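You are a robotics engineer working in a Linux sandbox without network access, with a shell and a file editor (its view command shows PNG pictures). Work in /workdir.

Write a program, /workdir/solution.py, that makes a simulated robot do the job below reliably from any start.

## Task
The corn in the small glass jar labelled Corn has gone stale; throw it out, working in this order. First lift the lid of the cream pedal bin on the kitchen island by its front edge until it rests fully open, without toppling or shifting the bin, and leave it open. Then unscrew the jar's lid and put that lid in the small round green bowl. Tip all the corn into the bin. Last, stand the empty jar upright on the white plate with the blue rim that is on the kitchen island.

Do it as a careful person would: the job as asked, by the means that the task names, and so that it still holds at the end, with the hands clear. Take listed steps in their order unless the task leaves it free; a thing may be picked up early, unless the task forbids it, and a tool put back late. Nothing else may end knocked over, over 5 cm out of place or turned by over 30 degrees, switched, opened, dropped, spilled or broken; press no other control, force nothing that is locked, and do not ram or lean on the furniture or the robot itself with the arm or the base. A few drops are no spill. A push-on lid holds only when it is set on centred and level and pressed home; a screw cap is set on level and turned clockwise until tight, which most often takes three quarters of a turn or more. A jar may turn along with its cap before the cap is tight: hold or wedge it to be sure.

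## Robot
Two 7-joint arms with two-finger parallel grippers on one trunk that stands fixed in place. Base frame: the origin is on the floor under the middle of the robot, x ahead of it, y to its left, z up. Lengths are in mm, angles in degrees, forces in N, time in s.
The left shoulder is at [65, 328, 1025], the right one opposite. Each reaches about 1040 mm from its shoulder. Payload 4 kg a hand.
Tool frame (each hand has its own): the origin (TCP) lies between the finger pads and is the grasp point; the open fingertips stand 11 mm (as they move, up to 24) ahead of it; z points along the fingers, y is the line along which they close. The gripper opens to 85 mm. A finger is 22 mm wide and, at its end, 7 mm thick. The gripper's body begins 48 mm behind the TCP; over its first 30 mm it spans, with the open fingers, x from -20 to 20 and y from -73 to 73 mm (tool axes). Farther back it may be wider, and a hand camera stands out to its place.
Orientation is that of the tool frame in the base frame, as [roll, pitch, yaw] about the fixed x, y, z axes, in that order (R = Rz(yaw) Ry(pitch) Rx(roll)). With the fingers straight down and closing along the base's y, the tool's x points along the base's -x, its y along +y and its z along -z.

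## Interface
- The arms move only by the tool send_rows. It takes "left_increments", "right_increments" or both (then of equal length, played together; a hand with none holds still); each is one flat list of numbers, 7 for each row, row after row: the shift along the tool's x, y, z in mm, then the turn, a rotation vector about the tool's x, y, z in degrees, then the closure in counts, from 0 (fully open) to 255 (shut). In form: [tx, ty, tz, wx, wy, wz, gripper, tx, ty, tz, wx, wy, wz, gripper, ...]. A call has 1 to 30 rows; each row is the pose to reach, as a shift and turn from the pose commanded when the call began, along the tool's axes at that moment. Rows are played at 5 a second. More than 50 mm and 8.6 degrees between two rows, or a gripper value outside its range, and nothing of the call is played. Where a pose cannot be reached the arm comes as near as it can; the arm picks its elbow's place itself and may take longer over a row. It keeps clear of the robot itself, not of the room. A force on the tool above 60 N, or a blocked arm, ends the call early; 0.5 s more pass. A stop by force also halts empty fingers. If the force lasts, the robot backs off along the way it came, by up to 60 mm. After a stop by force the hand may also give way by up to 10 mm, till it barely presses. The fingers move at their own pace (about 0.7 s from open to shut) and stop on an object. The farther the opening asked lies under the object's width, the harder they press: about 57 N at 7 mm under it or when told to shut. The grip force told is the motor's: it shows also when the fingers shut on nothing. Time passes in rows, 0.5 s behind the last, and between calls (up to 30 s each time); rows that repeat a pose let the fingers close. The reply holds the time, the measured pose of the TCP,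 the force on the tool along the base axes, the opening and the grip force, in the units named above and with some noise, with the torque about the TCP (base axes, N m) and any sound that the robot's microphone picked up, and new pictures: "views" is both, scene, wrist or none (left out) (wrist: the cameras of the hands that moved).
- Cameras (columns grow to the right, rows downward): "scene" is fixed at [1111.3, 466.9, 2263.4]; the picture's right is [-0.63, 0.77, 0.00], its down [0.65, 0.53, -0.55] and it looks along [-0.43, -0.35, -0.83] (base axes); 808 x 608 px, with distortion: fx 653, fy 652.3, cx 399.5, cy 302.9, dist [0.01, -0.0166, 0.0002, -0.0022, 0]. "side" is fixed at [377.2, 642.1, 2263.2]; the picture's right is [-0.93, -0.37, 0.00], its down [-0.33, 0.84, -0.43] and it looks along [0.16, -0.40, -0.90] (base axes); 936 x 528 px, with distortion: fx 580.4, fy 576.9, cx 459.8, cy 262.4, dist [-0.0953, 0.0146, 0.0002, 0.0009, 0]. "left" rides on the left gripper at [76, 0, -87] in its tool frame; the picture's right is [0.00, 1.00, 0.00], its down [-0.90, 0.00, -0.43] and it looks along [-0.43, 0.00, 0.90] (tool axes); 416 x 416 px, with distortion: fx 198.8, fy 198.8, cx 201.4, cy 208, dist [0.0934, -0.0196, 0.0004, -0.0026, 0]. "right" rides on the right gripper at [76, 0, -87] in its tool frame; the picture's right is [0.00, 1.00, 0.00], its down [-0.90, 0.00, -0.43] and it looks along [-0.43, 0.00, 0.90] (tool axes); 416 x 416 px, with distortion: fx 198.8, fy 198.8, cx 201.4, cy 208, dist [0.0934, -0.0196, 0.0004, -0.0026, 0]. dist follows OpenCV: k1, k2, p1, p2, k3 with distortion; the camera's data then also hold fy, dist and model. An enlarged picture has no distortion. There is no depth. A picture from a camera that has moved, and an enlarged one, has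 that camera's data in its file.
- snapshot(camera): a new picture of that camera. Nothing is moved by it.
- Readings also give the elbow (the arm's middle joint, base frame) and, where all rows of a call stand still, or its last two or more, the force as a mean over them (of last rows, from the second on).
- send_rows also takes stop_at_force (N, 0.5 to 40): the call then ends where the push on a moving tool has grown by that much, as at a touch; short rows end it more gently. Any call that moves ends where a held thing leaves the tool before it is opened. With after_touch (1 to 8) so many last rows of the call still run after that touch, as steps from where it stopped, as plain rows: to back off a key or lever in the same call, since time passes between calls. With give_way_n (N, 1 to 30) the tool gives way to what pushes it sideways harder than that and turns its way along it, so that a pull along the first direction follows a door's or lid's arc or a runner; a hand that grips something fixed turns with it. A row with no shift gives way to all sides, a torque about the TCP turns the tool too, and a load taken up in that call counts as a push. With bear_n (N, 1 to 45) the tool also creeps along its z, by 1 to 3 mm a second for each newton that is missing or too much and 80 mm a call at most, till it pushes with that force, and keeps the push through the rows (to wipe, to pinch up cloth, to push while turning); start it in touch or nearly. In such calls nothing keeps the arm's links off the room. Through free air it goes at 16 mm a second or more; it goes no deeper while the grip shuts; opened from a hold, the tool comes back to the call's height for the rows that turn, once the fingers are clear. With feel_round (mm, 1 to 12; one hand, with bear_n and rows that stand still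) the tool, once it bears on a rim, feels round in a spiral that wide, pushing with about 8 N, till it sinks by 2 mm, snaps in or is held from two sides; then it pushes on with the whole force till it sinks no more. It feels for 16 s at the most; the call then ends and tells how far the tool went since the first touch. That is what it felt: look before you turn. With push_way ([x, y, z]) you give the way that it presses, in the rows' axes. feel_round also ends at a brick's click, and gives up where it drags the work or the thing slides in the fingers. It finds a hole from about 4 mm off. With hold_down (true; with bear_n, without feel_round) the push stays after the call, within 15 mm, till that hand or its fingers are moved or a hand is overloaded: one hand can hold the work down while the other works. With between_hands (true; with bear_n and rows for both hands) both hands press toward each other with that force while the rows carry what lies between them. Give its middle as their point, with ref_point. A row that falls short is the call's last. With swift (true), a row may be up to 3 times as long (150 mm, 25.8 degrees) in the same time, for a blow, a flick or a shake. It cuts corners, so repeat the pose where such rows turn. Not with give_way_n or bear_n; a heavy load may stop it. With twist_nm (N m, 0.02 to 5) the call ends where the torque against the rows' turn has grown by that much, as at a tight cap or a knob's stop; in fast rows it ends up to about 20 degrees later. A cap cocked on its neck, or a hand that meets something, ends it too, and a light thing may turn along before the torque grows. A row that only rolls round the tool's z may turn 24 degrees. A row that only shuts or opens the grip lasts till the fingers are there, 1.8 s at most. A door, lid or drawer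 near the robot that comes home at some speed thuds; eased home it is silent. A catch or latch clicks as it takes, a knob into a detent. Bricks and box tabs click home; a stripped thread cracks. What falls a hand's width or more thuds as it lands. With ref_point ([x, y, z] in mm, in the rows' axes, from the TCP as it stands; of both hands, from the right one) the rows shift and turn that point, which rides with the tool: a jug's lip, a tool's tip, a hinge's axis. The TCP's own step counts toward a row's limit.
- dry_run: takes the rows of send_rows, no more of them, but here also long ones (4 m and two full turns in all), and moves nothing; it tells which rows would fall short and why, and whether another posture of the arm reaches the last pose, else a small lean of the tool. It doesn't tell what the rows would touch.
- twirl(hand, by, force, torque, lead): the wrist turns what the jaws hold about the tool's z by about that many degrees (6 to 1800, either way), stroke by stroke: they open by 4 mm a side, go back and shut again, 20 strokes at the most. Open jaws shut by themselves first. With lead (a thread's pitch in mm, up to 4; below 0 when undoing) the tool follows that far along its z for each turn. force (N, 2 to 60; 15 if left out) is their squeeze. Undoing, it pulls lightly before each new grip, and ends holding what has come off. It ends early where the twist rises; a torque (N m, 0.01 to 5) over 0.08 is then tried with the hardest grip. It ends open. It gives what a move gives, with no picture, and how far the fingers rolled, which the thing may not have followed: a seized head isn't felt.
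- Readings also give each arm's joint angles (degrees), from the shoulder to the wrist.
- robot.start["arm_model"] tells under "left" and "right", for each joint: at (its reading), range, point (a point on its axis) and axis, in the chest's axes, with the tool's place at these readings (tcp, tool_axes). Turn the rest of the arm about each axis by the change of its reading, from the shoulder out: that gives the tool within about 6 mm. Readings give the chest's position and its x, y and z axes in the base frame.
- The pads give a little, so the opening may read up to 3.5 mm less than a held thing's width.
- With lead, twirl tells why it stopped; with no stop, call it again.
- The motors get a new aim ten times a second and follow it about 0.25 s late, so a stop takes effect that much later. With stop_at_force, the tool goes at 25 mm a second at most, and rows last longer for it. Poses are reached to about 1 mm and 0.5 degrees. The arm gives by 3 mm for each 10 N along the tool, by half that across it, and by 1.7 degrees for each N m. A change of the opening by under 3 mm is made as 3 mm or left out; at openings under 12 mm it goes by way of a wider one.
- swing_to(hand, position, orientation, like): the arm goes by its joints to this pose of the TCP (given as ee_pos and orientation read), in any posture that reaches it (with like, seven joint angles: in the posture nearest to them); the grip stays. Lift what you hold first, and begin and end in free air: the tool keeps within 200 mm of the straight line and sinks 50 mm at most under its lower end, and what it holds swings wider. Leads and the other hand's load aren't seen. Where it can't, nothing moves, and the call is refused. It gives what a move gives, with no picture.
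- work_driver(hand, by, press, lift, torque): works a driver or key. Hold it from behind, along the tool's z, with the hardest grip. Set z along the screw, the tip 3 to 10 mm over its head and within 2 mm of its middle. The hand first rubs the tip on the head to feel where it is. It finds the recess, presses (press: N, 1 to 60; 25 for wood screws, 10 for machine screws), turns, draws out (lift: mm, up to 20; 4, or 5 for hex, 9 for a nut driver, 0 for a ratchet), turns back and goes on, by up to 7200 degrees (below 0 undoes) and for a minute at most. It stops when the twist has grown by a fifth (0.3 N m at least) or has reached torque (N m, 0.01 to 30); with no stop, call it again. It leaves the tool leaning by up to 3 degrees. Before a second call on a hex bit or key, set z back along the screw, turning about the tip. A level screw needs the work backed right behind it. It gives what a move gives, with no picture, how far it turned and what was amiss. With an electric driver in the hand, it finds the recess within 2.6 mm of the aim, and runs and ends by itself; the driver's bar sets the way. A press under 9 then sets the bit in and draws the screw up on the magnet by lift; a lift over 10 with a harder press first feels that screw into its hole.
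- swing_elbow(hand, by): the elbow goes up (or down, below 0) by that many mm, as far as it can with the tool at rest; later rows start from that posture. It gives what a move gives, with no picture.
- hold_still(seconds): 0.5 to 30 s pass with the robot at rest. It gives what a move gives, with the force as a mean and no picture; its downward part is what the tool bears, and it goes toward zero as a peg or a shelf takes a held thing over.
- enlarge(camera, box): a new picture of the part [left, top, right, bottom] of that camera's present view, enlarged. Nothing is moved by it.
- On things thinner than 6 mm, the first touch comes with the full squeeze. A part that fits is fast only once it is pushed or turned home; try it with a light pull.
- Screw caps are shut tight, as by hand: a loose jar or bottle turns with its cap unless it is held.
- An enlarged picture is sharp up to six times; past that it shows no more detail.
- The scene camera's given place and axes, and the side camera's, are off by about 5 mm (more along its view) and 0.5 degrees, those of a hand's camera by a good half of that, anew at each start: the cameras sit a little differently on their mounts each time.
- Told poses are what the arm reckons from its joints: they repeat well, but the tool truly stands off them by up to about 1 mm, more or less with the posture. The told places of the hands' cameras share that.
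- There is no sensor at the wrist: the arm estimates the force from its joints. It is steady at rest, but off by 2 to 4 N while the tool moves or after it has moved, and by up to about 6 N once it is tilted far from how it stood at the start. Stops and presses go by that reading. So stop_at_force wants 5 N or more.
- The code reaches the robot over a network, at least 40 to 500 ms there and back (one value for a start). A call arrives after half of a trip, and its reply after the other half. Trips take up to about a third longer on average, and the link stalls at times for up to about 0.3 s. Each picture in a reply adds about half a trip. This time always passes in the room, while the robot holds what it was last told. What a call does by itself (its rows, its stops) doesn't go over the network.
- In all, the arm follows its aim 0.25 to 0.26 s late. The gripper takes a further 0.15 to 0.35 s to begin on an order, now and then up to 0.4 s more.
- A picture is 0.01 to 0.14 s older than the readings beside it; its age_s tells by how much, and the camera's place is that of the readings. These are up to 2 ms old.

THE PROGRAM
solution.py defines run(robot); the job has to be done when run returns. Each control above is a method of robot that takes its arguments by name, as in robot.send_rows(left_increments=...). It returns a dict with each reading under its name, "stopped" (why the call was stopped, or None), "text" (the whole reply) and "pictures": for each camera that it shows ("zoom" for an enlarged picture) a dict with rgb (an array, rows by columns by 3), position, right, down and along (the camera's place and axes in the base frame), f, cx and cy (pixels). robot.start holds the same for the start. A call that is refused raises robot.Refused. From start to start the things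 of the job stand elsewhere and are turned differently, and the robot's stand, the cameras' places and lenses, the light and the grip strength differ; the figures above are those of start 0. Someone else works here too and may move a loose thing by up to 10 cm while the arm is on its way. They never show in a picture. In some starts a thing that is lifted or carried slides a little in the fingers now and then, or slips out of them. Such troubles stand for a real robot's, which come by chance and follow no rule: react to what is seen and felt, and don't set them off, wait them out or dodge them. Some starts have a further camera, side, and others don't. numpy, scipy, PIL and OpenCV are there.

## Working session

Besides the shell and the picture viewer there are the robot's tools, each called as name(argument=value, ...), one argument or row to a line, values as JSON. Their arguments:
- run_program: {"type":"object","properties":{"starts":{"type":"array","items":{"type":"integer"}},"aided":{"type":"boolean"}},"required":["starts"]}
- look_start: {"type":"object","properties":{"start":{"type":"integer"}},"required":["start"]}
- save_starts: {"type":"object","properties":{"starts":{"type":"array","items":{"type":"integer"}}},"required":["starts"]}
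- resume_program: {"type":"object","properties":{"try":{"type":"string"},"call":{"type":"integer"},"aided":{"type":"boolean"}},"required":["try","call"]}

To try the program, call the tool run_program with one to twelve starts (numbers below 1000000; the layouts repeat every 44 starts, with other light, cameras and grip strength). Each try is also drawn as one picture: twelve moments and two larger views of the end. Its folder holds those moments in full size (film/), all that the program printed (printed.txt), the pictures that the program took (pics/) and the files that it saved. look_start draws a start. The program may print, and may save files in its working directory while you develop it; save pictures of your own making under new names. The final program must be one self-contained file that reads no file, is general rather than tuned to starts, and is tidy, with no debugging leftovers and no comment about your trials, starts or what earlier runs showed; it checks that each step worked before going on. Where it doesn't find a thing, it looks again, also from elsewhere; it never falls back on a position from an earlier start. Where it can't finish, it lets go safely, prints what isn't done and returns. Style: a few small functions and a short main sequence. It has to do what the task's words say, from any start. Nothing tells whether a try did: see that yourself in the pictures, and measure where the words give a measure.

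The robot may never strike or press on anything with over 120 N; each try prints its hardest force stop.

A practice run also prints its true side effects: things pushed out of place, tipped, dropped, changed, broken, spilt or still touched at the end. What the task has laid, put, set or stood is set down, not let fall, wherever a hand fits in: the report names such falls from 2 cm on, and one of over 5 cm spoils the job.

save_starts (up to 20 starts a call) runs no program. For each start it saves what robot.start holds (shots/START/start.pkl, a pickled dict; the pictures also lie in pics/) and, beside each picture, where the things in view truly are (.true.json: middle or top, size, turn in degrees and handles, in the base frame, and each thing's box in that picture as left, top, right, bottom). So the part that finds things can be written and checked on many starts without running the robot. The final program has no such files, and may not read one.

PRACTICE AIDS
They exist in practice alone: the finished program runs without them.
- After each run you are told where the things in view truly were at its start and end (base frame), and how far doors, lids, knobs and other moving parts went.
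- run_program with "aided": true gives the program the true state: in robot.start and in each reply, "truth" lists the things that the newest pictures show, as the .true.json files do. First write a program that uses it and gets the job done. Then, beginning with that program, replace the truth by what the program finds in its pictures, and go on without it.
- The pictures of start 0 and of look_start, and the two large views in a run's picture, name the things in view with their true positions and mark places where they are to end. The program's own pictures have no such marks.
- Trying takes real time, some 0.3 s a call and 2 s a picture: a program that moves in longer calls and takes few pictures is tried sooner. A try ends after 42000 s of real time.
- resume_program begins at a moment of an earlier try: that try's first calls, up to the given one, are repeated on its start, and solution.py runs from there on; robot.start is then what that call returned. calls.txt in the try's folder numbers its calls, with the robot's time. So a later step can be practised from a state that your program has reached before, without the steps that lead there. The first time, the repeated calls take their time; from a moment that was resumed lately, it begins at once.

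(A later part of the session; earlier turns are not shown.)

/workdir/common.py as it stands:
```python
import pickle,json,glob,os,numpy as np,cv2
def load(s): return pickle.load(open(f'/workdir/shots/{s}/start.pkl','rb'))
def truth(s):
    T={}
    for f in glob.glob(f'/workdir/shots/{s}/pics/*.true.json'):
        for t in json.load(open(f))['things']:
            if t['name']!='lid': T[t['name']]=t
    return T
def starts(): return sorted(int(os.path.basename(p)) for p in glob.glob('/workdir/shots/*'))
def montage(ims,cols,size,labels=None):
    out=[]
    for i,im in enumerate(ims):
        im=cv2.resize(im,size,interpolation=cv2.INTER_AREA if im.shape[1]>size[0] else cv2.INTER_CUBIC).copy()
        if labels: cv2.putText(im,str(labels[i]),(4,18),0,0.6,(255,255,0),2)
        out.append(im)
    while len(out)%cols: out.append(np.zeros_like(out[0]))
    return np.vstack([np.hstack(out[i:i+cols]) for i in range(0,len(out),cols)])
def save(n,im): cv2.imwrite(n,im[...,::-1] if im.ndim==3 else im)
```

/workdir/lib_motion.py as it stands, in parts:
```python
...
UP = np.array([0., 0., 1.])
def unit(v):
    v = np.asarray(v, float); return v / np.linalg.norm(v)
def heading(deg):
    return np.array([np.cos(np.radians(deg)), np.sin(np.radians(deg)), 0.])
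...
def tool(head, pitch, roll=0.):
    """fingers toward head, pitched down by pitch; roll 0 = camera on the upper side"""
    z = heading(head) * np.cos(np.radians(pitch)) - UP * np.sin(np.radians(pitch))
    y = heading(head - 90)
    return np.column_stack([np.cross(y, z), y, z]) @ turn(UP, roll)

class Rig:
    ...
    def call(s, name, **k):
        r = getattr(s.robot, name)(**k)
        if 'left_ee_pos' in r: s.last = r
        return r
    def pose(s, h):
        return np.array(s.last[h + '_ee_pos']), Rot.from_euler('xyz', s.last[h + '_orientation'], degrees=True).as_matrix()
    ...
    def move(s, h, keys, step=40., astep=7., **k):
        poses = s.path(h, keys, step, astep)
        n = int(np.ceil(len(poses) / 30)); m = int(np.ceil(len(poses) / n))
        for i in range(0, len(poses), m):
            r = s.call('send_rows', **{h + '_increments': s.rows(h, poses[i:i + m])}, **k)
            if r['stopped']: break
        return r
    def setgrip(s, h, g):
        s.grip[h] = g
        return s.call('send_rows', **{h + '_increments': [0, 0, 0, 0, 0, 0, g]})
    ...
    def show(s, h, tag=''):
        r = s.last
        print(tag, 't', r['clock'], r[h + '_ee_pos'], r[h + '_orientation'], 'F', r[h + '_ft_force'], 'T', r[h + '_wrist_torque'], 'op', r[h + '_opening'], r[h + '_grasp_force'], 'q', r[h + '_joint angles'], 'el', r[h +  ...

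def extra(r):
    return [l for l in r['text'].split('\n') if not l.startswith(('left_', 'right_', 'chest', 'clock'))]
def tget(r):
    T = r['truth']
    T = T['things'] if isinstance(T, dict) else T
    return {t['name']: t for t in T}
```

View /workdir/v/m.png

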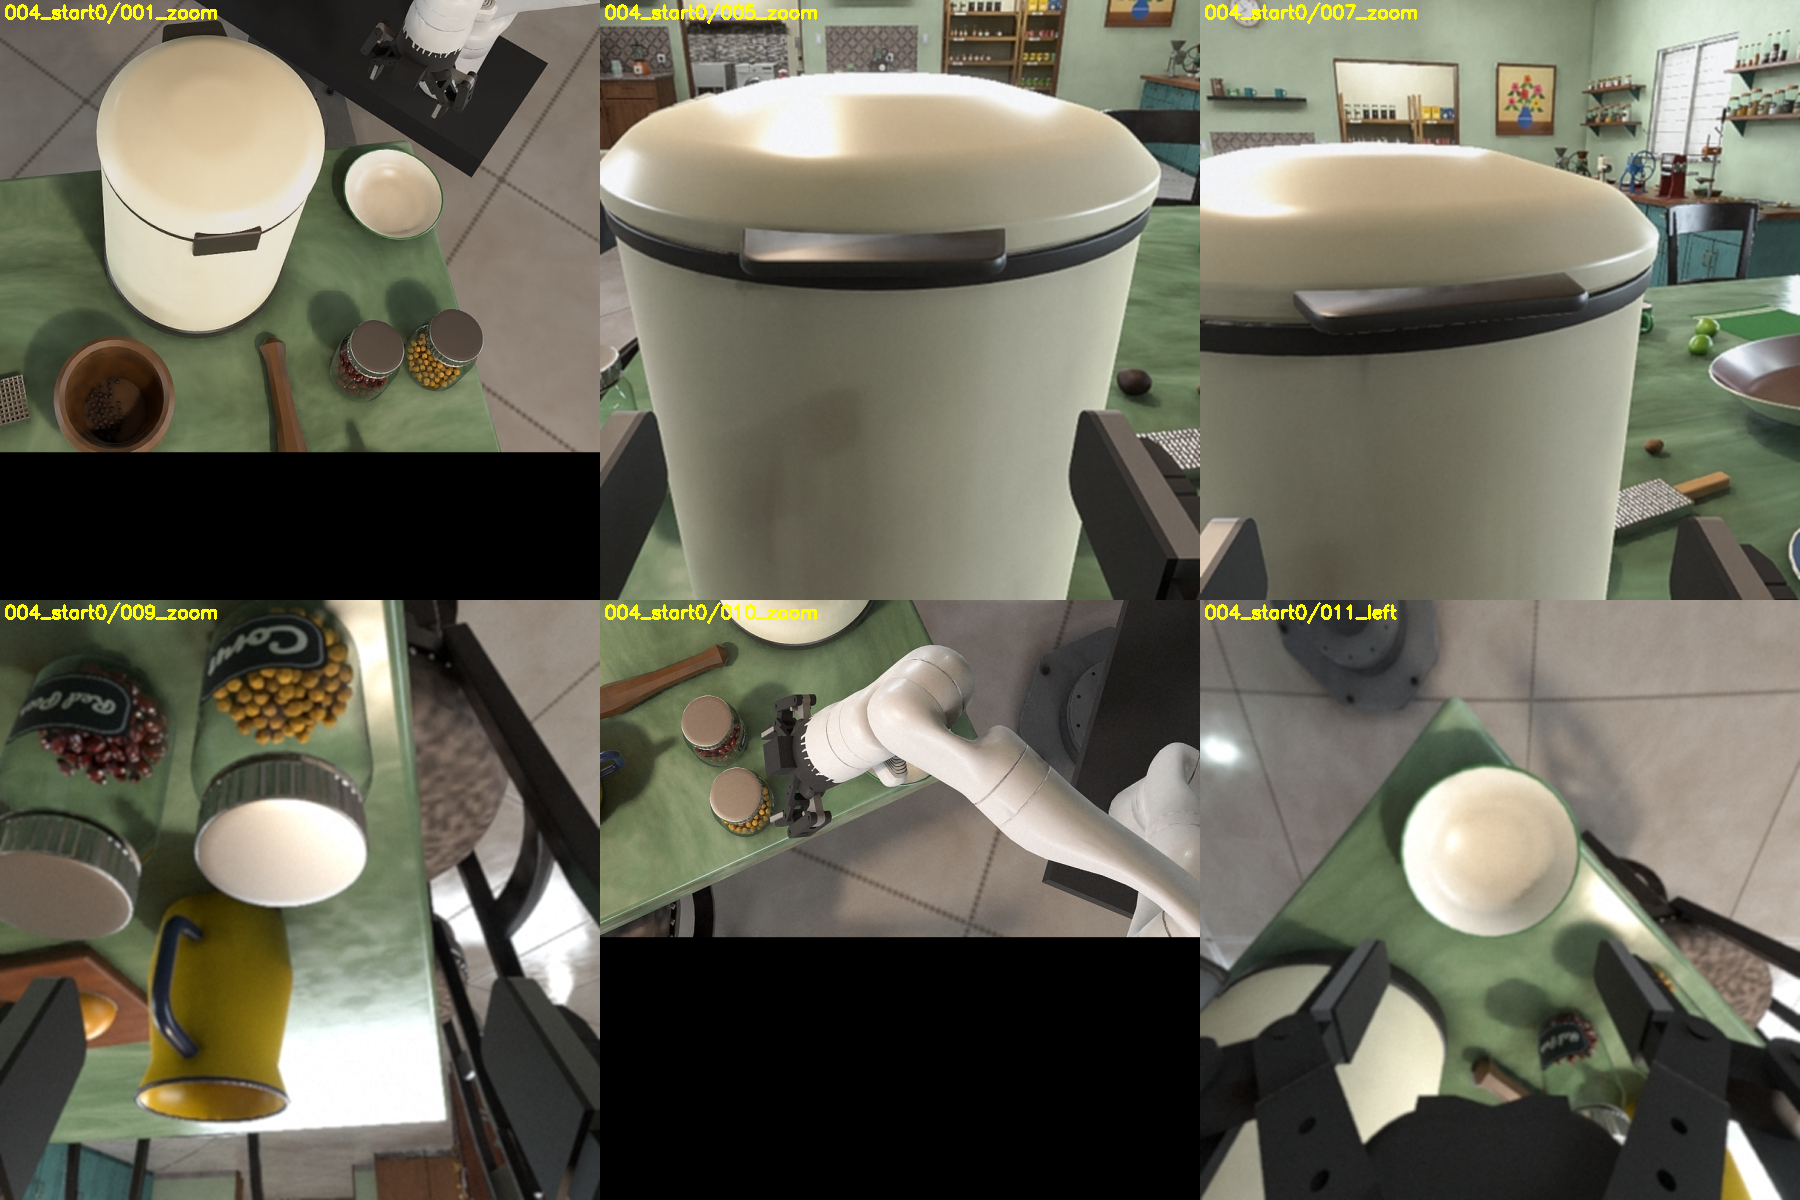

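```bash
cd /workdir; cat > lib_cam.py <<'E'
import numpy as np, cv2
def project(pic, P):
    d = np.asarray(P, float) - pic['position']
    z = d @ np.asarray(pic['along'])
    z = np.where(z > 1., z, np.nan)
    x, y = d @ np.asarray(pic['right']) / z, d @ np.asarray(pic['down']) / z
    if 'dist' in pic:
        k1, k2, p1, p2, k3 = pic['dist']
        r2 = x * x + y * y
        k = np.where(r2 < 2.6, 1 + k1 * r2 + k2 * r2 ** 2 + k3 * r2 ** 3, np.nan)
        x, y = x * k + 2 * p1 * x * y + p2 * (r2 + 2 * x * x), y * k + p1 * (r2 + 2 * y * y) + 2 * p2 * x * y
    return np.stack([pic['f'] * x + pic['cx'], pic.get('fy', pic['f']) * y + pic['cy']], -1)
def ray(pic, uv):
    K = np.array([[pic['f'], 0, pic['cx']], [0, pic.get('fy', pic['f']), pic['cy']], [0, 0, 1]])
    xy = cv2.undistortPoints(np.asarray(uv, float).reshape(-1, 1, 2), K, np.asarray(pic.get('dist', np.zeros(5)), float))[:, 0]
    return xy[:, :1] * pic['right'] + xy[:, 1:] * pic['down'] + pic['along']
def onplane(pic, uv, z):
    d = ray(pic, uv); return pic['position'] + d * ((z - pic['position'][2]) / d[:, 2:])
E
cat >> common.py <<'E'
def pic(f):
    f=f[:-4] if f.endswith('.png') else f
    p=json.load(open(f+'.json'))
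    p={k:(np.array(v) if isinstance(v,list) else v) for k,v in p.items()}
    p['rgb']=cv2.imread(f+'.png')[...,::-1].copy(); return p
E
python3 -c "
from common import *
from lib_cam import *
from lib_motion import *
np.set_printoptions(precision=1,suppress=True)
a=pic('runs/004_start0/pics/005_zoom');b=pic('runs/004_start0/pics/007_zoom')
print(a['rgb'].shape,a['f'],a['cx'],a['cy'])
def tri(obs):
    A=np.zeros((3,3));c=np.zeros(3)
    for p,uv in obs:
        d=unit(ray(p,np.array(uv)*p['rgb'].shape[1]/600)[0]);M=np.eye(3)-np.outer(d,d);A+=M;c+=M@p['position']
    return np.linalg.solve(A,c)
B=np.array([664.7,212.1,0]);F=heading(225);S=heading(315)
def loc(P): return np.array([(P-B)@F,(P-B)@S,P[2]])
for o in [((145,230),(95,292)),((405,230),(378,273)),((145,268),(112,327)),((403,268),(386,303))]:
    print(loc(tri([(a,o[0]),(b,o[1])])))
for z in (1288,1294):
  print(z,[loc(P) for P in onplane(a,np.array([(145,230),(405,230),(275,262),(275,274)])*a['rgb'].shape[1]/600,z)])
# ring front edges at r=125..127
for v in (277,290):
  d=ray(a,np.array([275,v])*a['rgb'].shape[1]/600)[0]
  for r in(125,127,129):
    t=(r-(a['position']-B)@F)/(d@F);print(v,r,loc(a['position']+t*d))
s=pic('runs/004_start0/pics/001_zoom')
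for z in (1294,): print([loc(P) for P in onplane(s,np.array([(165,28),(225,22),(195,25)])*s['rgb'].shape[1]/600,z)])
# top-down rectified pictures
def rect(p,c,z,half,res=1):
    g=np.arange(-half,half,res);X,Y=np.meshgrid(g,g)
    P=c*[1,1,0]+X[...,None]*S+Y[...,None]*F+UP*z
    uv=np.nan_to_num(project(p,P),nan=-1).astype('f');return cv2.remap(p['rgb'],uv[...,0],uv[...,1],1)
ims=[]
for s_ in (3,9,22):
    T=truth(s_);p=load(s_)['pictures']['scene']
    im=rect(p,np.array(T['pedal bin']['centre']),1294,200,0.5)
    for r in(125,136,150):cv2.circle(im,(400,400),2*r,(255,0,0),1)
    ims.append(im)
for s_ in (3,9,7):
    T=truth(s_);p=load(s_)['pictures']['scene']
    im=rect(p,np.array(T['pedal bin']['centre'])+F*-150,940,500,1)
    for k in range(0,1000,100):cv2.line(im,(k,0),(k,999),(255,255,255),1);cv2.line(im,(0,k),(999,k),(255,255,255),1)
    ims.append(im)
save('v/m.png',montage(ims,3,(640,640)))
"
```

```text
(416, 416, 3) 392.2 194.9 208.1
[ 119.2  -42.2 1292.9]
[ 129.6   34.5 1295.8]
[ 135.6  -39.2 1287.6]
[ 140.4   32.3 1289.4]
1288 [array([ 106.9,  -45.2, 1288. ]), array([ 106.4,   39.7, 1288. ]), array([ 134.7,   -2.3, 1288. ]), array([ 143.3,   -2.2, 1288. ])]
1294 [array([ 124.7,  -40.6, 1294. ]), array([ 124.3,   35.7, 1294. ]), array([ 149.7,   -2. , 1294. ]), array([ 157.5,   -1.9, 1294. ])]
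277 125 [ 125.    -2.5 1279.2]
277 127 [ 127.    -2.5 1280.1]
277 129 [ 129.    -2.4 1280.9]
290 125 [ 125.    -2.5 1274.9]
290 127 [ 127.    -2.5 1275.8]
290 129 [ 129.    -2.5 1276.7]
[array([ 147.4,   32.8, 1294. ]), array([ 148.7,  -39.3, 1294. ]), array([ 148. ,   -3.2, 1294. ])]
```

View /workdir/v/m.png

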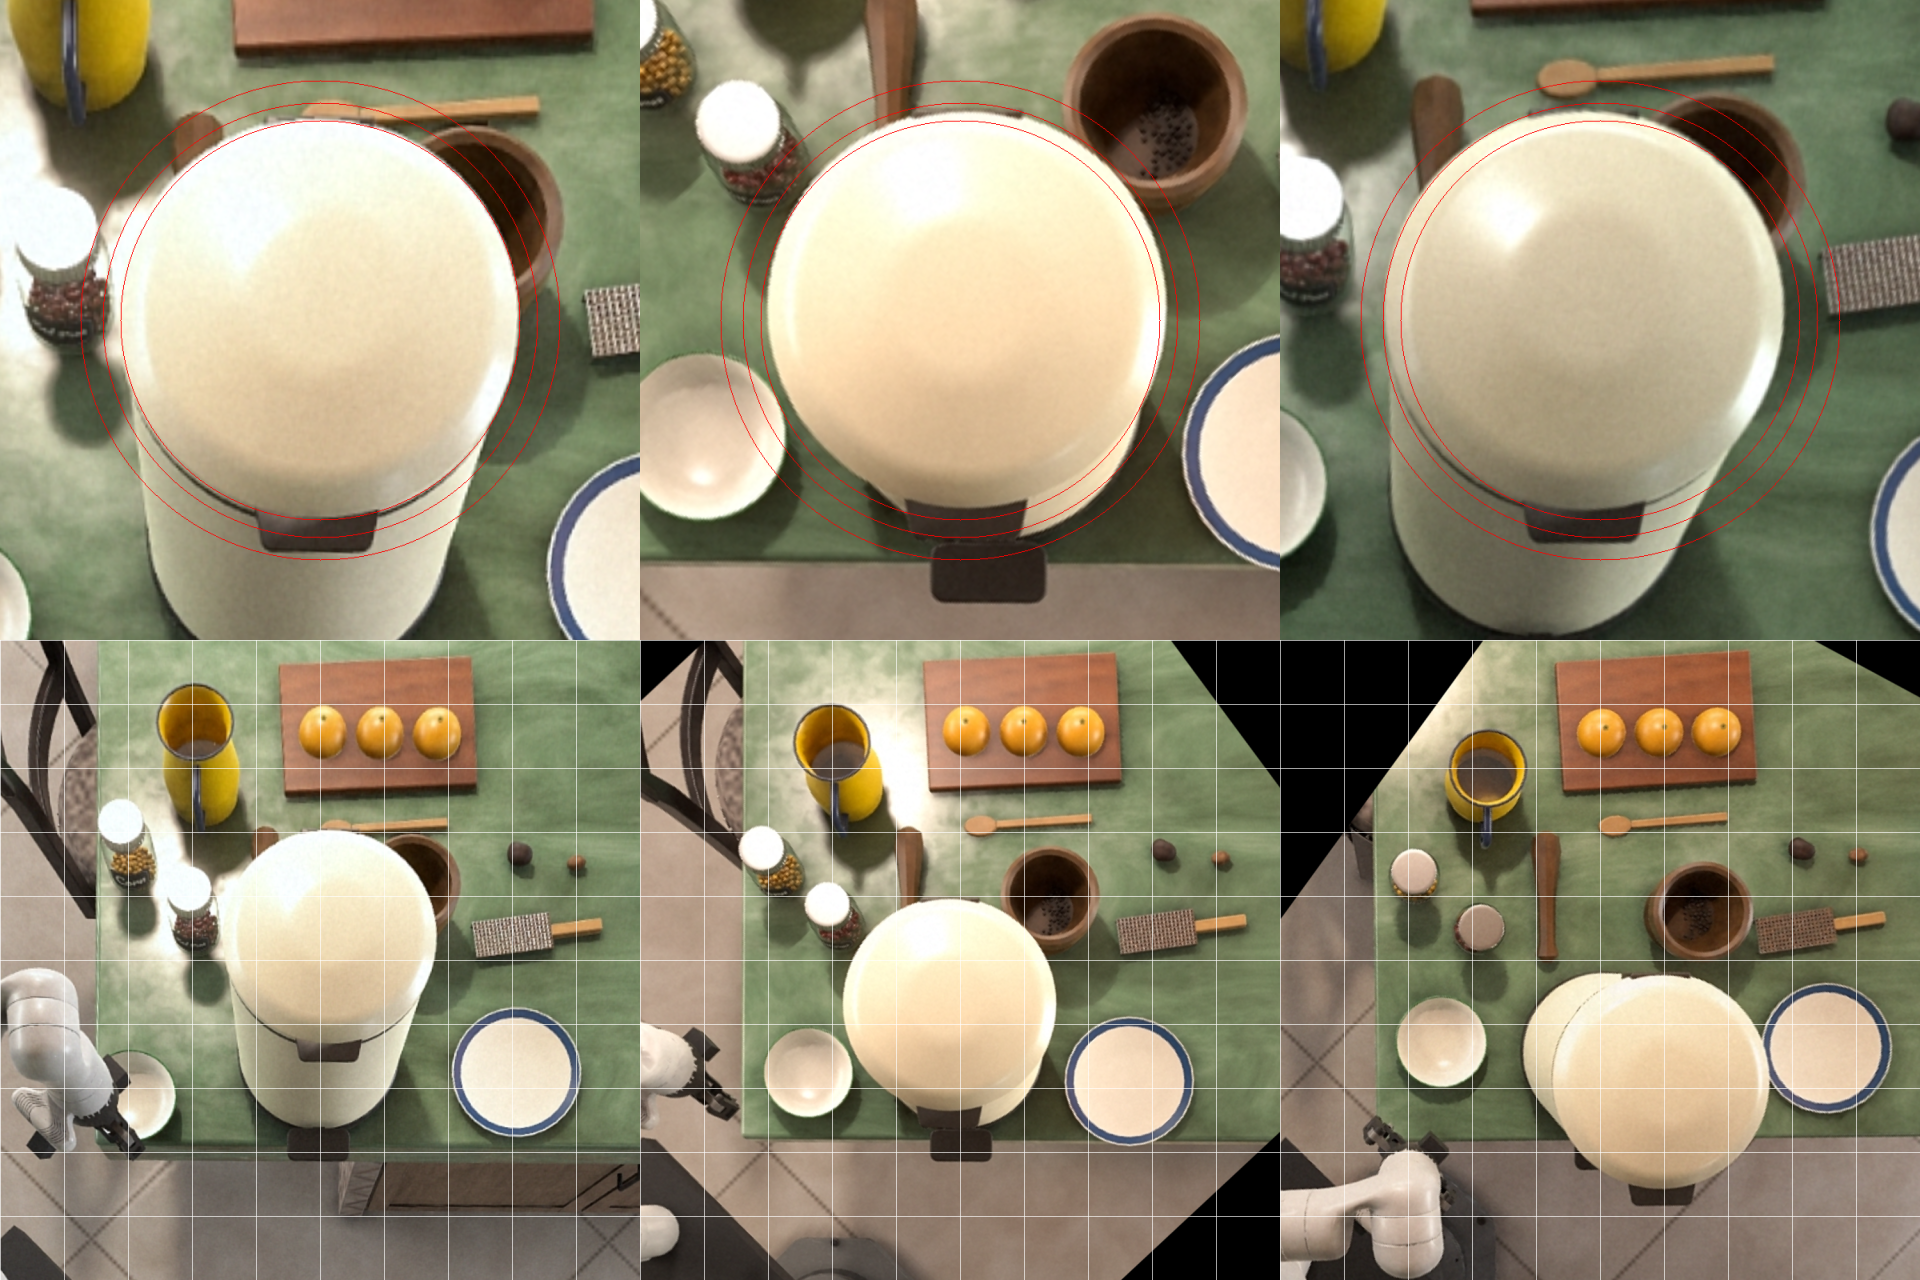

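```bash
cd /workdir; cat > ex2.py <<'E'
def lid_pose(B, inward, ang, head, rho=262.):
    pivot = B * [1, 1, 0] + 126 * inward + UP * 1289
    a = np.radians(ang)
    out, n = -inward * np.cos(a) + UP * np.sin(a), inward * np.sin(a) + UP * np.cos(a)
    R = tool(head + 10 * ang / 90, -25 * max(ang, 0) / 90, 180)
    tip = pivot + rho * out - n * (1 + 11 * abs(R[:, 0] @ n) + 7 * abs(R[:, 1] @ n))
    return tip - 24 * R[:, 2], R

def open_lid(g, B, face=45.):
    inward = heading(face)
    tab = B - 136 * inward
    head = np.clip(np.degrees(np.arctan2(tab[1] - 328, tab[0] - 65)) + 35, 0, 45)
    p, R = lid_pose(B, inward, -3, head)
    p0, R0 = g.pose('left')
    g.grip['left'] = 255
    g.move('left', [(p0 * [1, 1, 0] + UP * 1250, R0), (p - 70 * R[:, 2], R)], views='both'); g.show('left', 'pre')
    g.move('left', [(p, R)], step=15, views='both'); g.show('left', 'under')
    for a0 in (0, 20, 40, 60, 70, 80, 86, 90):
        a1 = {0: 20, 20: 40, 40: 60, 60: 70, 70: 80, 80: 86, 86: 90, 90: 92}[a0]
        r = g.move('left', [lid_pose(B, inward, a, head) for a in np.linspace(a0, a1, 6)], step=25)
        r = g.call('hold_still', seconds=0.7); print(extra(r))
        r2 = g.robot.snapshot(camera='scene')
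        T = tget(r2); g.show('left', f"{a1} {T['pedal bin lid']['now']} {T['pedal bin']['centre']}")
    p, R = g.pose('left')
    r = g.move('left', [(p - 150 * R[:, 2], R)], views='both')
    T = tget(r); g.show('left', f"{T['pedal bin lid']['now']} {T['pedal bin']['centre']}")

def run(robot):
    g = Rig(robot)
    T = tget(robot.start)
    B = np.array(T['pedal bin']['centre'])
    open_lid(g, B, T['pedal bin']['yaw'] + 90)
E
cat lib_motion.py ex2.py > solution.py
```

```text
(no output)
```

run_program(
  starts=[0,22],
  aided=true,
)

```text
start 0: the program ran to its end; ended at 32 s after 27 calls; force stops 0; side effects: none; picture: runs/005_start0/film.png
truly, at the start (base frame, mm): pedal bin lid middle [664.0, 211.0, 1303.0], turned to -0.0 degrees (shut 0.0, open 94.0); corn storage jar middle [593.0, 549.0, 999.0], turned -41.0 degrees; enamel bowl middle [435.0, 388.0, 961.0], turned 150.0 degrees; pedal bin middle [665.0, 212.0, 1112.0], turned -45.0 degrees; plate middle [997.0, -126.0, 949.0], turned 174.0 degrees; lid middle [593.0, 549.0, 1052.0], turned -41.0 degrees; pedal middle [559.0, 106.0, 979.0], turned to -0.0 degrees (shut 0.0, open 6.0); lid middle [665.0, 481.0, 1052.0], turned -55.0 degrees; red peas storage jar middle [665.0, 481.0, 999.0], turned -55.0 degrees
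truly, at the end (base frame, mm): pedal bin lid middle [765.0, 312.0, 1415.0], turned to 91.3 degrees (shut 0.0, open 94.0); corn storage jar middle [593.0, 549.0, 999.0], turned -41.0 degrees; enamel bowl middle [435.0, 388.0, 961.0], turned 150.0 degrees; pedal bin middle [665.0, 212.0, 1112.0], turned -45.0 degrees; plate middle [997.0, -126.0, 949.0], turned 174.0 degrees
truly, parts that move: pedal bin lid turns from 0 (shut) to 94 (open) degrees: -0 at the start, -0 to 91.3 on the way, 91.3 at the end; pedal turns from 0 (shut) to 6 (open) degrees: -0 at the start, -0 to -0 on the way, -0 at the end
pre t 4.0 [477.4, 97.2, 1263.0] [118.4, 89.9, 130.2] F [4.7, 0.4, -2.0] T [0.13, -0.06, -0.16] op 0.0 45.5 q [82.7, 7.7, 15.8, 116.9, 94.6, 79.5, 55.2] el [73.1, 272.9, 1441.0] 
under t 5.6 [546.4, 112.2, 1263.4] [-61.7, 89.7, -49.7] F [4.1, 0.9, -0.6] T [0.13, 0.1, -0.04] op 0.0 45.5 q [76.9, 10.5, 23.6, 114.2, 101.1, 67.7, 52.7] el [84.1, 254.1, 1438.0] 
[]
20 19.3 [665.0, 212.0, 1112.0] t 8.7 [554.0, 117.2, 1364.7] [4.1, 84.7, 18.3] F [4.3, -1.2, -2.1] T [0.21, 0.07, 0.22] op 0.0 45.4 q [76.1, 7.0, 23.1, 103.2, 100.7, 69.9, 67.3] el [79.0, 278.9, 1441.7] 
[]
40 39.4 [665.0, 212.0, 1112.0] t 11.8 [584.6, 148.3, 1444.9] [-0.4, 79.0, 16.4] F [3.6, 0.4, -1.7] T [0.08, 0.09, 0.0] op 0.0 46.1 q [71.2, 6.3, 25.4, 94.6, 104.5, 65.5, 73.1] el [81.1, 286.1, 1442.9] 
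[]
60 59.2 [665.0, 212.0, 1112.0] t 14.9 [635.3, 197.1, 1506.2] [-0.1, 73.1, 18.6] F [4.0, 0.8, -2.2] T [0.23, -0.13, -0.06] op 0.0 45.2 q [62.8, 8.2, 30.1, 87.3, 110.1, 55.0, 71.9] el [94.1, 277.0, 1440.9] 
[]
70 69.3 [665.0, 212.0, 1112.0] t 18.0 [666.8, 227.2, 1525.3] [-0.5, 70.5, 19.7] F [3.7, 1.7, -2.8] T [0.26, -0.19, -0.23] op 0.0 46.0 q [60.5, 11.2, 37.0, 83.4, 112.2, 48.4, 67.9] el [107.9, 259.2, 1436.8] 
[]
80 79.4 [665.0, 212.0, 1112.0] t 21.1 [697.4, 256.8, 1537.4] [0.2, 68.1, 20.9] F [3.5, 1.2, -3.0] T [0.26, -0.21, -0.11] op 0.0 46.2 q [54.2, 14.3, 39.0, 80.3, 116.4, 42.7, 61.6] el [128.0, 247.0, 1431.8] 
[]
86 85.4 [665.0, 212.0, 1112.0] t 24.1 [715.3, 275.5, 1540.0] [0.0, 65.8, 21.6] F [3.8, 0.5, -1.3] T [0.24, -0.05, 0.04] op 0.0 45.4 q [50.1, 16.8, 39.9, 79.1, 121.0, 41.3, 54.9] el [146.0, 238.1, 1426.1] 
[]
90 89.4 [665.0, 212.0, 1112.0] t 27.4 [728.2, 287.2, 1541.5] [0.3, 65.2, 22.8] F [4.4, 0.6, -2.5] T [0.33, -0.13, -0.02] op 0.0 45.5 q [47.6, 18.7, 40.3, 77.2, 121.3, 39.9, 53.4] el [159.1, 232.0, 1422.0] 
[]
92 91.3 [665.0, 212.0, 1112.0] t 30.5 [734.5, 292.7, 1540.5] [-0.2, 64.1, 21.9] F [3.5, 0.2, -1.8] T [0.22, -0.15, -0.11] op 0.0 46.0 q [45.9, 19.5, 40.2, 77.3, 124.7, 39.7, 48.9] el [165.1, 230.9, 1420.0] 
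91.3 [665.0, 212.0, 1112.0] t 31.9 [610.0, 241.2, 1475.3] [0.1, 64.2, 22.0] F [4.7, 1.5, -1.6] T [0.3, -0.17, -0.07] op 0.0 45.7 q [62.6, 7.2, 33.4, 102.7, 126.8, 65.8, 52.6] el [91.9, 283.0, 1442.1]

start 22: the program ran to its end; ended at 34 s after 27 calls; force stops 0; side effects: none; picture: runs/005_start22/film.png
truly, at the start (base frame, mm): pedal bin lid middle [664.0, -71.0, 1303.0], turned to -0.0 degrees (shut 0.0, open 94.0); corn storage jar middle [663.0, 338.0, 999.0], turned -138.0 degrees; enamel bowl middle [493.0, 101.0, 961.0], turned 67.0 degrees; pedal bin middle [665.0, -71.0, 1112.0], turned -45.0 degrees; plate middle [908.0, -362.0, 949.0], turned -61.0 degrees; pedal middle [559.0, -177.0, 979.0], turned to -0.0 degrees (shut 0.0, open 6.0); lid middle [663.0, 338.0, 1052.0], turned -138.0 degrees; lid middle [665.0, 198.0, 1052.0], turned -55.0 degrees; red peas storage jar middle [665.0, 198.0, 999.0], turned -55.0 degrees
truly, at the end (base frame, mm): pedal bin lid middle [765.0, 30.0, 1415.0], turned to 91.3 degrees (shut 0.0, open 94.0); corn storage jar middle [663.0, 338.0, 999.0], turned -138.0 degrees; enamel bowl middle [493.0, 101.0, 961.0], turned 67.0 degrees; pedal bin middle [665.0, -71.0, 1112.0], turned -45.0 degrees; plate middle [908.0, -362.0, 949.0], turned -61.0 degrees; pedal middle [559.0, -177.0, 979.0], turned to -0.0 degrees (shut 0.0, open 6.0)
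truly, parts that move: pedal bin lid turns from 0 (shut) to 94 (open) degrees: -0 at the start, -0 to 91.3 on the way, 91.3 at the end; pedal turns from 0 (shut) to 6 (open) degrees: -0 at the start, -0 to -0 on the way, -0 at the end
pre t 4.0 [475.5, -166.2, 1262.5] [-153.3, 89.8, -153.6] F [-0.8, -0.4, 2.8] T [0.0, 0.9, 0.3] op 0.0 52.6 q [101.3, 34.3, 39.7, 82.9, 78.6, 60.7, 67.9] el [19.1, 92.9, 1370.0] 
under t 5.7 [546.3, -166.6, 1263.2] [60.6, 90.0, 60.1] F [0.0, -1.5, 1.7] T [0.15, 0.49, 0.42] op 0.0 52.1 q [93.3, 37.3, 41.2, 78.7, 78.9, 52.5, 68.6] el [51.9, 71.9, 1357.0] 
[]
20 19.3 [665.0, -71.0, 1112.0] t 8.9 [551.7, -159.8, 1365.0] [1.9, 84.3, 4.1] F [0.6, -1.3, 0.3] T [0.3, 0.53, 0.23] op 0.0 52.4 q [91.1, 35.4, 41.2, 67.5, 77.8, 56.6, 80.1] el [61.9, 83.0, 1366.0] 
[]
40 39.2 [665.0, -71.0, 1112.0] t 12.2 [583.4, -130.8, 1444.2] [-1.2, 78.9, 3.5] F [0.8, -1.8, 0.8] T [0.15, 0.34, 0.38] op 0.0 51.7 q [85.8, 34.4, 42.2, 59.4, 78.8, 55.2, 86.1] el [85.0, 90.0, 1369.1] 
[]
60 59.2 [665.0, -71.0, 1112.0] t 15.4 [633.9, -82.4, 1505.3] [-0.2, 73.4, 6.1] F [1.1, -1.6, 1.7] T [0.05, 0.39, 0.22] op 0.0 52.4 q [78.3, 33.4, 44.2, 55.5, 81.8, 48.5, 86.6] el [115.3, 101.1, 1374.0] 
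[]
70 69.3 [665.0, -71.0, 1112.0] t 18.8 [664.5, -51.6, 1525.5] [0.2, 70.4, 8.1] F [0.9, -0.6, 1.6] T [0.18, 0.23, 0.15] op 0.0 51.8 q [73.9, 33.9, 45.9, 54.3, 84.1, 44.9, 84.1] el [132.9, 103.1, 1370.9] 
[]
80 79.3 [665.0, -71.0, 1112.0] t 22.0 [695.0, -22.1, 1536.6] [0.5, 67.9, 9.5] F [-1.3, -0.3, 2.1] T [0.16, 0.54, -0.03] op 0.0 52.2 q [70.2, 35.3, 49.8, 53.6, 85.1, 40.4, 80.4] el [151.1, 99.9, 1365.0] 
[]
86 85.2 [665.0, -71.0, 1112.0] t 25.3 [713.5, -4.7, 1540.7] [0.0, 66.3, 9.6] F [0.5, -1.4, 3.7] T [0.2, 0.58, 0.28] op 0.0 52.3 q [67.5, 36.3, 51.1, 53.2, 87.0, 38.2, 76.7] el [163.8, 99.0, 1361.1] 
[]
90 89.3 [665.0, -71.0, 1112.0] t 28.5 [726.6, 8.5, 1540.5] [-0.3, 64.7, 9.7] F [0.3, -1.1, 2.8] T [0.02, 0.58, 0.24] op 0.0 52.0 q [65.9, 37.3, 52.7, 53.7, 89.7, 36.7, 72.0] el [173.1, 97.1, 1357.1] 
[]
92 91.3 [665.0, -71.0, 1112.0] t 31.8 [733.0, 14.1, 1540.2] [0.2, 64.3, 10.1] F [0.2, -2.3, 3.6] T [0.09, 0.65, 0.6] op 0.0 52.2 q [65.1, 37.6, 53.3, 53.9, 90.9, 35.7, 70.3] el [176.9, 97.0, 1355.1] 
91.3 [665.0, -71.0, 1112.0] t 33.5 [599.5, -10.0, 1476.4] [0.2, 64.3, 10.0] F [0.5, -0.2, 2.3] T [0.22, 0.67, 0.19] op 0.0 52.4 q [90.9, 30.1, 58.7, 81.6, 104.8, 52.8, 57.0] el [65.1, 114.0, 1385.9]
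```

```bash
cd /workdir; python3 - <<'E'
s=open('ex2.py').read()
s=s.replace("for a0 in (0, 20, 40, 60, 70, 80, 86, 90):","for a0, a1 in ((0, 88), (88, 93), (93, 94), (94, 95), (95, 96), (96, 97), (97, 98), (98, 94)):")
s=s.replace("        a1 = {0: 20, 20: 40, 40: 60, 60: 70, 70: 80, 80: 86, 86: 90, 90: 92}[a0]\n","")
s=s.replace("np.linspace(a0, a1, 6)","np.linspace(a0, a1, 28 if a0 == 0 else 4)")
s=s.replace("""{T['pedal bin']['centre']}")
    p, R""","""{T['pedal bin']['centre']} {T['pedal bin']['tilt']} {T['pedal bin lid']['pivot']}")
    p, R""")
s=s.replace("        r = g.call('hold_still'","        print(extra(r)); r = g.call('hold_still'")
open('ex2.py','w').write(s)
E
cat lib_motion.py ex2.py > solution.py
```

```text
(no output)
```

run_program(
  starts=[1],
  aided=true,
)

```text
start 1: the program ran to its end; ended at 38 s after 27 calls; force stops 0; side effects: none; picture: runs/006_start1/film.png
truly, at the start (base frame, mm): pedal bin lid middle [699.0, 176.0, 1303.0], turned to -0.0 degrees (shut 0.0, open 94.0); corn storage jar middle [689.0, 569.0, 999.0], turned -55.0 degrees; enamel bowl middle [523.0, 375.0, 961.0], turned -34.0 degrees; pedal bin middle [700.0, 177.0, 1112.0], turned -45.0 degrees; plate middle [963.0, -119.0, 949.0], turned 66.0 degrees; lid middle [700.0, 445.0, 1052.0], turned -55.0 degrees; red peas storage jar middle [700.0, 445.0, 999.0], turned -55.0 degrees; pedal middle [594.0, 71.0, 979.0], turned to -0.0 degrees (shut 0.0, open 6.0); lid middle [689.0, 569.0, 1052.0], turned -55.0 degrees
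truly, at the end (base frame, mm): pedal bin lid middle [806.0, 282.0, 1414.0], turned to 94.0 degrees (shut 0.0, open 94.0); corn storage jar middle [689.0, 569.0, 999.0], turned -55.0 degrees; enamel bowl middle [523.0, 375.0, 961.0], turned -34.0 degrees; pedal bin middle [699.0, 179.0, 1112.0], turned -46.0 degrees; plate middle [963.0, -119.0, 949.0], turned 66.0 degrees
truly, parts that move: pedal bin lid turns from 0 (shut) to 94 (open) degrees: -0 at the start, -0 to 94 on the way, 94 at the end; pedal turns from 0 (shut) to 6 (open) degrees: -0 at the start, -0 to -0 on the way, -0 at the end
 t 14.1 [756.8, 246.0, 1540.0] [-0.2, 65.9, 19.9] F [-4.8, 1.1, 0.8] T [-0.43, 0.99, -0.27] op 0.0 42.6 q [49.1, 24.3, 43.9, 70.2, 114.8, 35.5, 55.1] el [182.0, 201.2, 1406.1] 
["left joints allow a turn about the tool's z of: [220.0, -240.0]"]
[]
93 94.0 [700.0, 177.0, 1112.0] 0 [788.0, 265.0, 1289.0] t 17.2 [772.2, 262.0, 1541.6] [-0.2, 64.0, 20.4] F [-4.3, 0.5, 0.7] T [-0.39, 0.91, -0.23] op 0.0 42.9 q [45.6, 26.5, 44.1, 68.6, 118.4, 34.8, 49.8] el [199.1, 197.9, 1398.9] 
["left joints allow a turn about the tool's z of: [230.0, -240.0]"]
[]
94 94.0 [700.0, 177.0, 1112.0] 0 [788.0, 265.0, 1289.0] t 20.3 [775.6, 264.7, 1540.2] [0.6, 63.7, 21.2] F [-4.9, 0.5, 0.8] T [-0.34, 1.01, -0.24] op 0.0 42.8 q [44.9, 26.9, 44.1, 68.5, 119.7, 34.7, 48.5] el [203.1, 198.0, 1398.0] 
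["left joints allow a turn about the tool's z of: [230.0, -240.0]"]
[]
95 94.0 [700.0, 177.0, 1112.0] 0 [788.0, 265.0, 1289.0] t 23.5 [778.5, 267.7, 1540.1] [-0.4, 63.5, 20.5] F [-4.9, -1.0, 3.0] T [-0.39, 1.16, -0.16] op 0.0 42.7 q [44.3, 27.4, 44.0, 68.0, 119.5, 34.8, 47.9] el [207.0, 197.0, 1395.9] 
["left joints allow a turn about the tool's z of: [230.0, -240.0]"]
[]
96 94.0 [700.0, 178.0, 1113.0] 0 [790.0, 266.0, 1289.0] t 26.6 [780.6, 269.2, 1540.0] [-0.4, 63.6, 20.4] F [-7.8, -1.7, 1.4] T [-0.25, 1.06, -0.2] op 0.0 42.7 q [43.8, 27.6, 44.0, 67.7, 119.7, 34.3, 47.6] el [208.9, 198.1, 1396.0] 
["left joints allow a turn about the tool's z of: [230.0, -240.0]"]
[]
97 94.0 [701.0, 180.0, 1114.0] 1 [792.0, 269.0, 1289.0] t 29.7 [785.3, 273.8, 1539.3] [0.5, 63.1, 21.7] F [-8.0, -3.4, 3.7] T [-0.45, 1.15, -0.27] op 0.0 42.9 q [42.8, 28.4, 44.1, 67.0, 120.2, 34.3, 46.9] el [215.0, 196.0, 1393.0] 
["left joints allow a turn about the tool's z of: [230.0, -240.0]"]
[]
98 94.0 [702.0, 182.0, 1115.0] 1 [794.0, 271.0, 1289.0] t 32.8 [788.2, 277.1, 1538.8] [-0.2, 62.6, 21.2] F [-9.2, -4.0, 5.2] T [-0.5, 1.38, -0.21] op 0.0 42.6 q [42.1, 28.9, 44.0, 66.8, 121.1, 34.5, 45.3] el [219.0, 196.0, 1390.9] 
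["left joints allow a turn about the tool's z of: [230.0, -240.0]"]
[]
94 94.0 [699.0, 179.0, 1112.0] 0 [789.0, 266.0, 1289.0] t 36.1 [776.5, 268.6, 1540.2] [0.0, 63.9, 20.8] F [-2.8, 1.1, 1.1] T [-0.25, 1.04, -0.18] op 0.0 43.2 q [44.4, 26.9, 43.9, 68.3, 119.3, 34.5, 48.7] el [204.2, 199.1, 1397.9] 
94.0 [699.0, 179.0, 1112.0] t 37.9 [651.3, 220.8, 1474.6] [0.1, 64.0, 20.8] F [-3.5, 0.4, 1.5] T [-0.38, 0.93, -0.17] op 0.0 43.0 q [63.7, 14.1, 40.4, 96.3, 126.0, 59.3, 48.2] el [112.8, 236.9, 1431.9]
```

View /workdir/runs/005_start22/film.png

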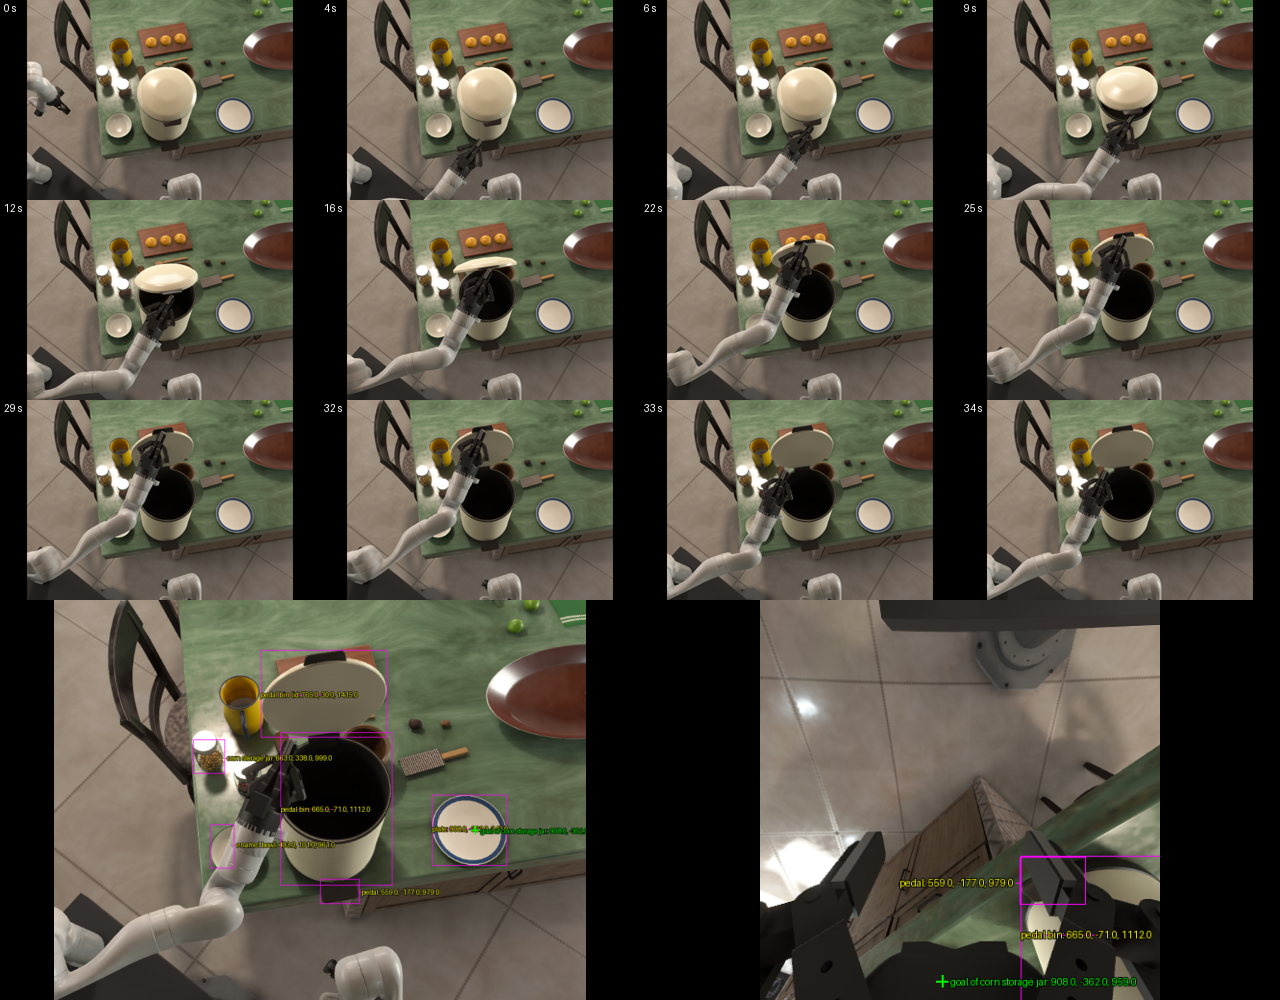

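```bash
cd /workdir; cat > ex3.py <<'E'
def lid_pose(B, inward, ang, head, rho=262.):
    pivot = B * [1, 1, 0] + 126 * inward + UP * 1289
    a = np.radians(ang)
    out, n = -inward * np.cos(a) + UP * np.sin(a), inward * np.sin(a) + UP * np.cos(a)
    R = tool(head + 10 * ang / 90, -25 * max(ang, 0) / 90, 180)
    tip = pivot + rho * out - n * (1 + 11 * abs(R[:, 0] @ n) + 7 * abs(R[:, 1] @ n))
    return tip - 24 * R[:, 2], R
def azim(v): return np.degrees(np.arctan2(v[1], v[0]))
SH = {'left': np.array([65., 328, 1025]), 'right': np.array([65., -328, 1025])}
def counts(mm): return int(round(np.clip((85 - mm) / 85 * 255, 0, 255)))
def open_lid(g, B, face=45.):
    inward = heading(face)
    tab = B - 136 * inward
    head = np.clip(azim(tab - SH['left']) + 35, 0, 45)
    p, R = lid_pose(B, inward, -3, head)
    p0, R0 = g.pose('left')
    g.grip['left'] = 255
    g.move('left', [(p0 * [1, 1, 0] + UP * 1250, R0), (p - 70 * R[:, 2], R)])
    g.move('left', [(p, R)], step=15)
    g.move('left', [lid_pose(B, inward, a, head) for a in np.r_[np.linspace(0, 88, 24), 90, 92, 93.5, 94.5, 95]], step=45)
    p, R = g.pose('left')
    g.move('left', [(p - 150 * R[:, 2], R), (B * [1, 1, 0] + [-290, 130, 1400], tool(10, 0, 180))])
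    g.grip['left'] = 0

def tell(g, tag, *names):
    T = tget(g.robot.snapshot(camera='scene'))
    print(tag, [(n, T[n]['centre'], T[n].get('tilt'), T[n].get('yaw')) for n in names if n in T])

def run(robot):
    g = Rig(robot)
    T = tget(robot.start)
    B = np.array(T['pedal bin']['centre']); J = np.array(T['corn storage jar']['centre']); W = np.array(T['enamel bowl']['centre']); P = np.array(T['plate']['centre'])
    open_lid(g, B, T['pedal bin']['yaw'] + 90); g.show('left', 'opened')
    h = azim(J - SH['left']); R = tool(h, 65, 180); p = J * [1, 1, 0] + UP * 1058
    g.move('left', [(p - 120 * R[:, 2], R)], views='both'); g.show('left', 'over jar')
    g.move('left', [(p, R)], step=20, views='both'); g.show('left', 'at jar')
    g.setgrip('left', 255); g.show('left', 'grip')
    g.move('left', [(p + UP * 130, R)], step=20, views='both'); g.show('left', 'lift')
    H = B * [1, 1, 0] + [-260, 150, 1060]
    g.move('left', [(H + UP * 118, tool(0, 65, 180))], step=25, views='both'); g.show('left', 'carried')
    p0, R0 = g.pose('right')
    RR = tool(75, 0)
    g.move('right', [(p0, tool(90, 90, 180)), (p0, tool(0, 90))]); g.show('right', 'rolled')
    g.move('right', [(H + UP * 60 - 130 * RR[:, 2], RR)], views='both'); g.show('right', 'before')
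    robot.enlarge(camera='right', box=[100, 50, 316, 266])
    tell(g, 'before', 'corn storage jar')
    g.move('right', [(H + UP * 60, RR)], step=15, views='both'); g.show('right', 'around'); print(extra(g.last))
    g.setgrip('right', 255); g.show('right', 'grip'); g.show('left')
    g.setgrip('left', 0); g.show('right', 'alone')
    p, R = g.pose('left')
    RL = tool(-105, 90, 180)
    g.move('left', [(p + UP * 60, R), (H + UP * 178, tool(-30, 90, 180))], views='both'); g.show('left', 'above')
    g.move('left', [(H + UP * 178, RL)], views='both'); g.show('left', 'above2')
    g.move('left', [(H + UP * 120, RL)], step=15, views='both'); g.show('left', 'on lid'); print(extra(g.last))
    tell(g, 'before twirl', 'corn storage jar')
E
cat lib_motion.py ex3.py > solution.py
```

```text
(no output)
```

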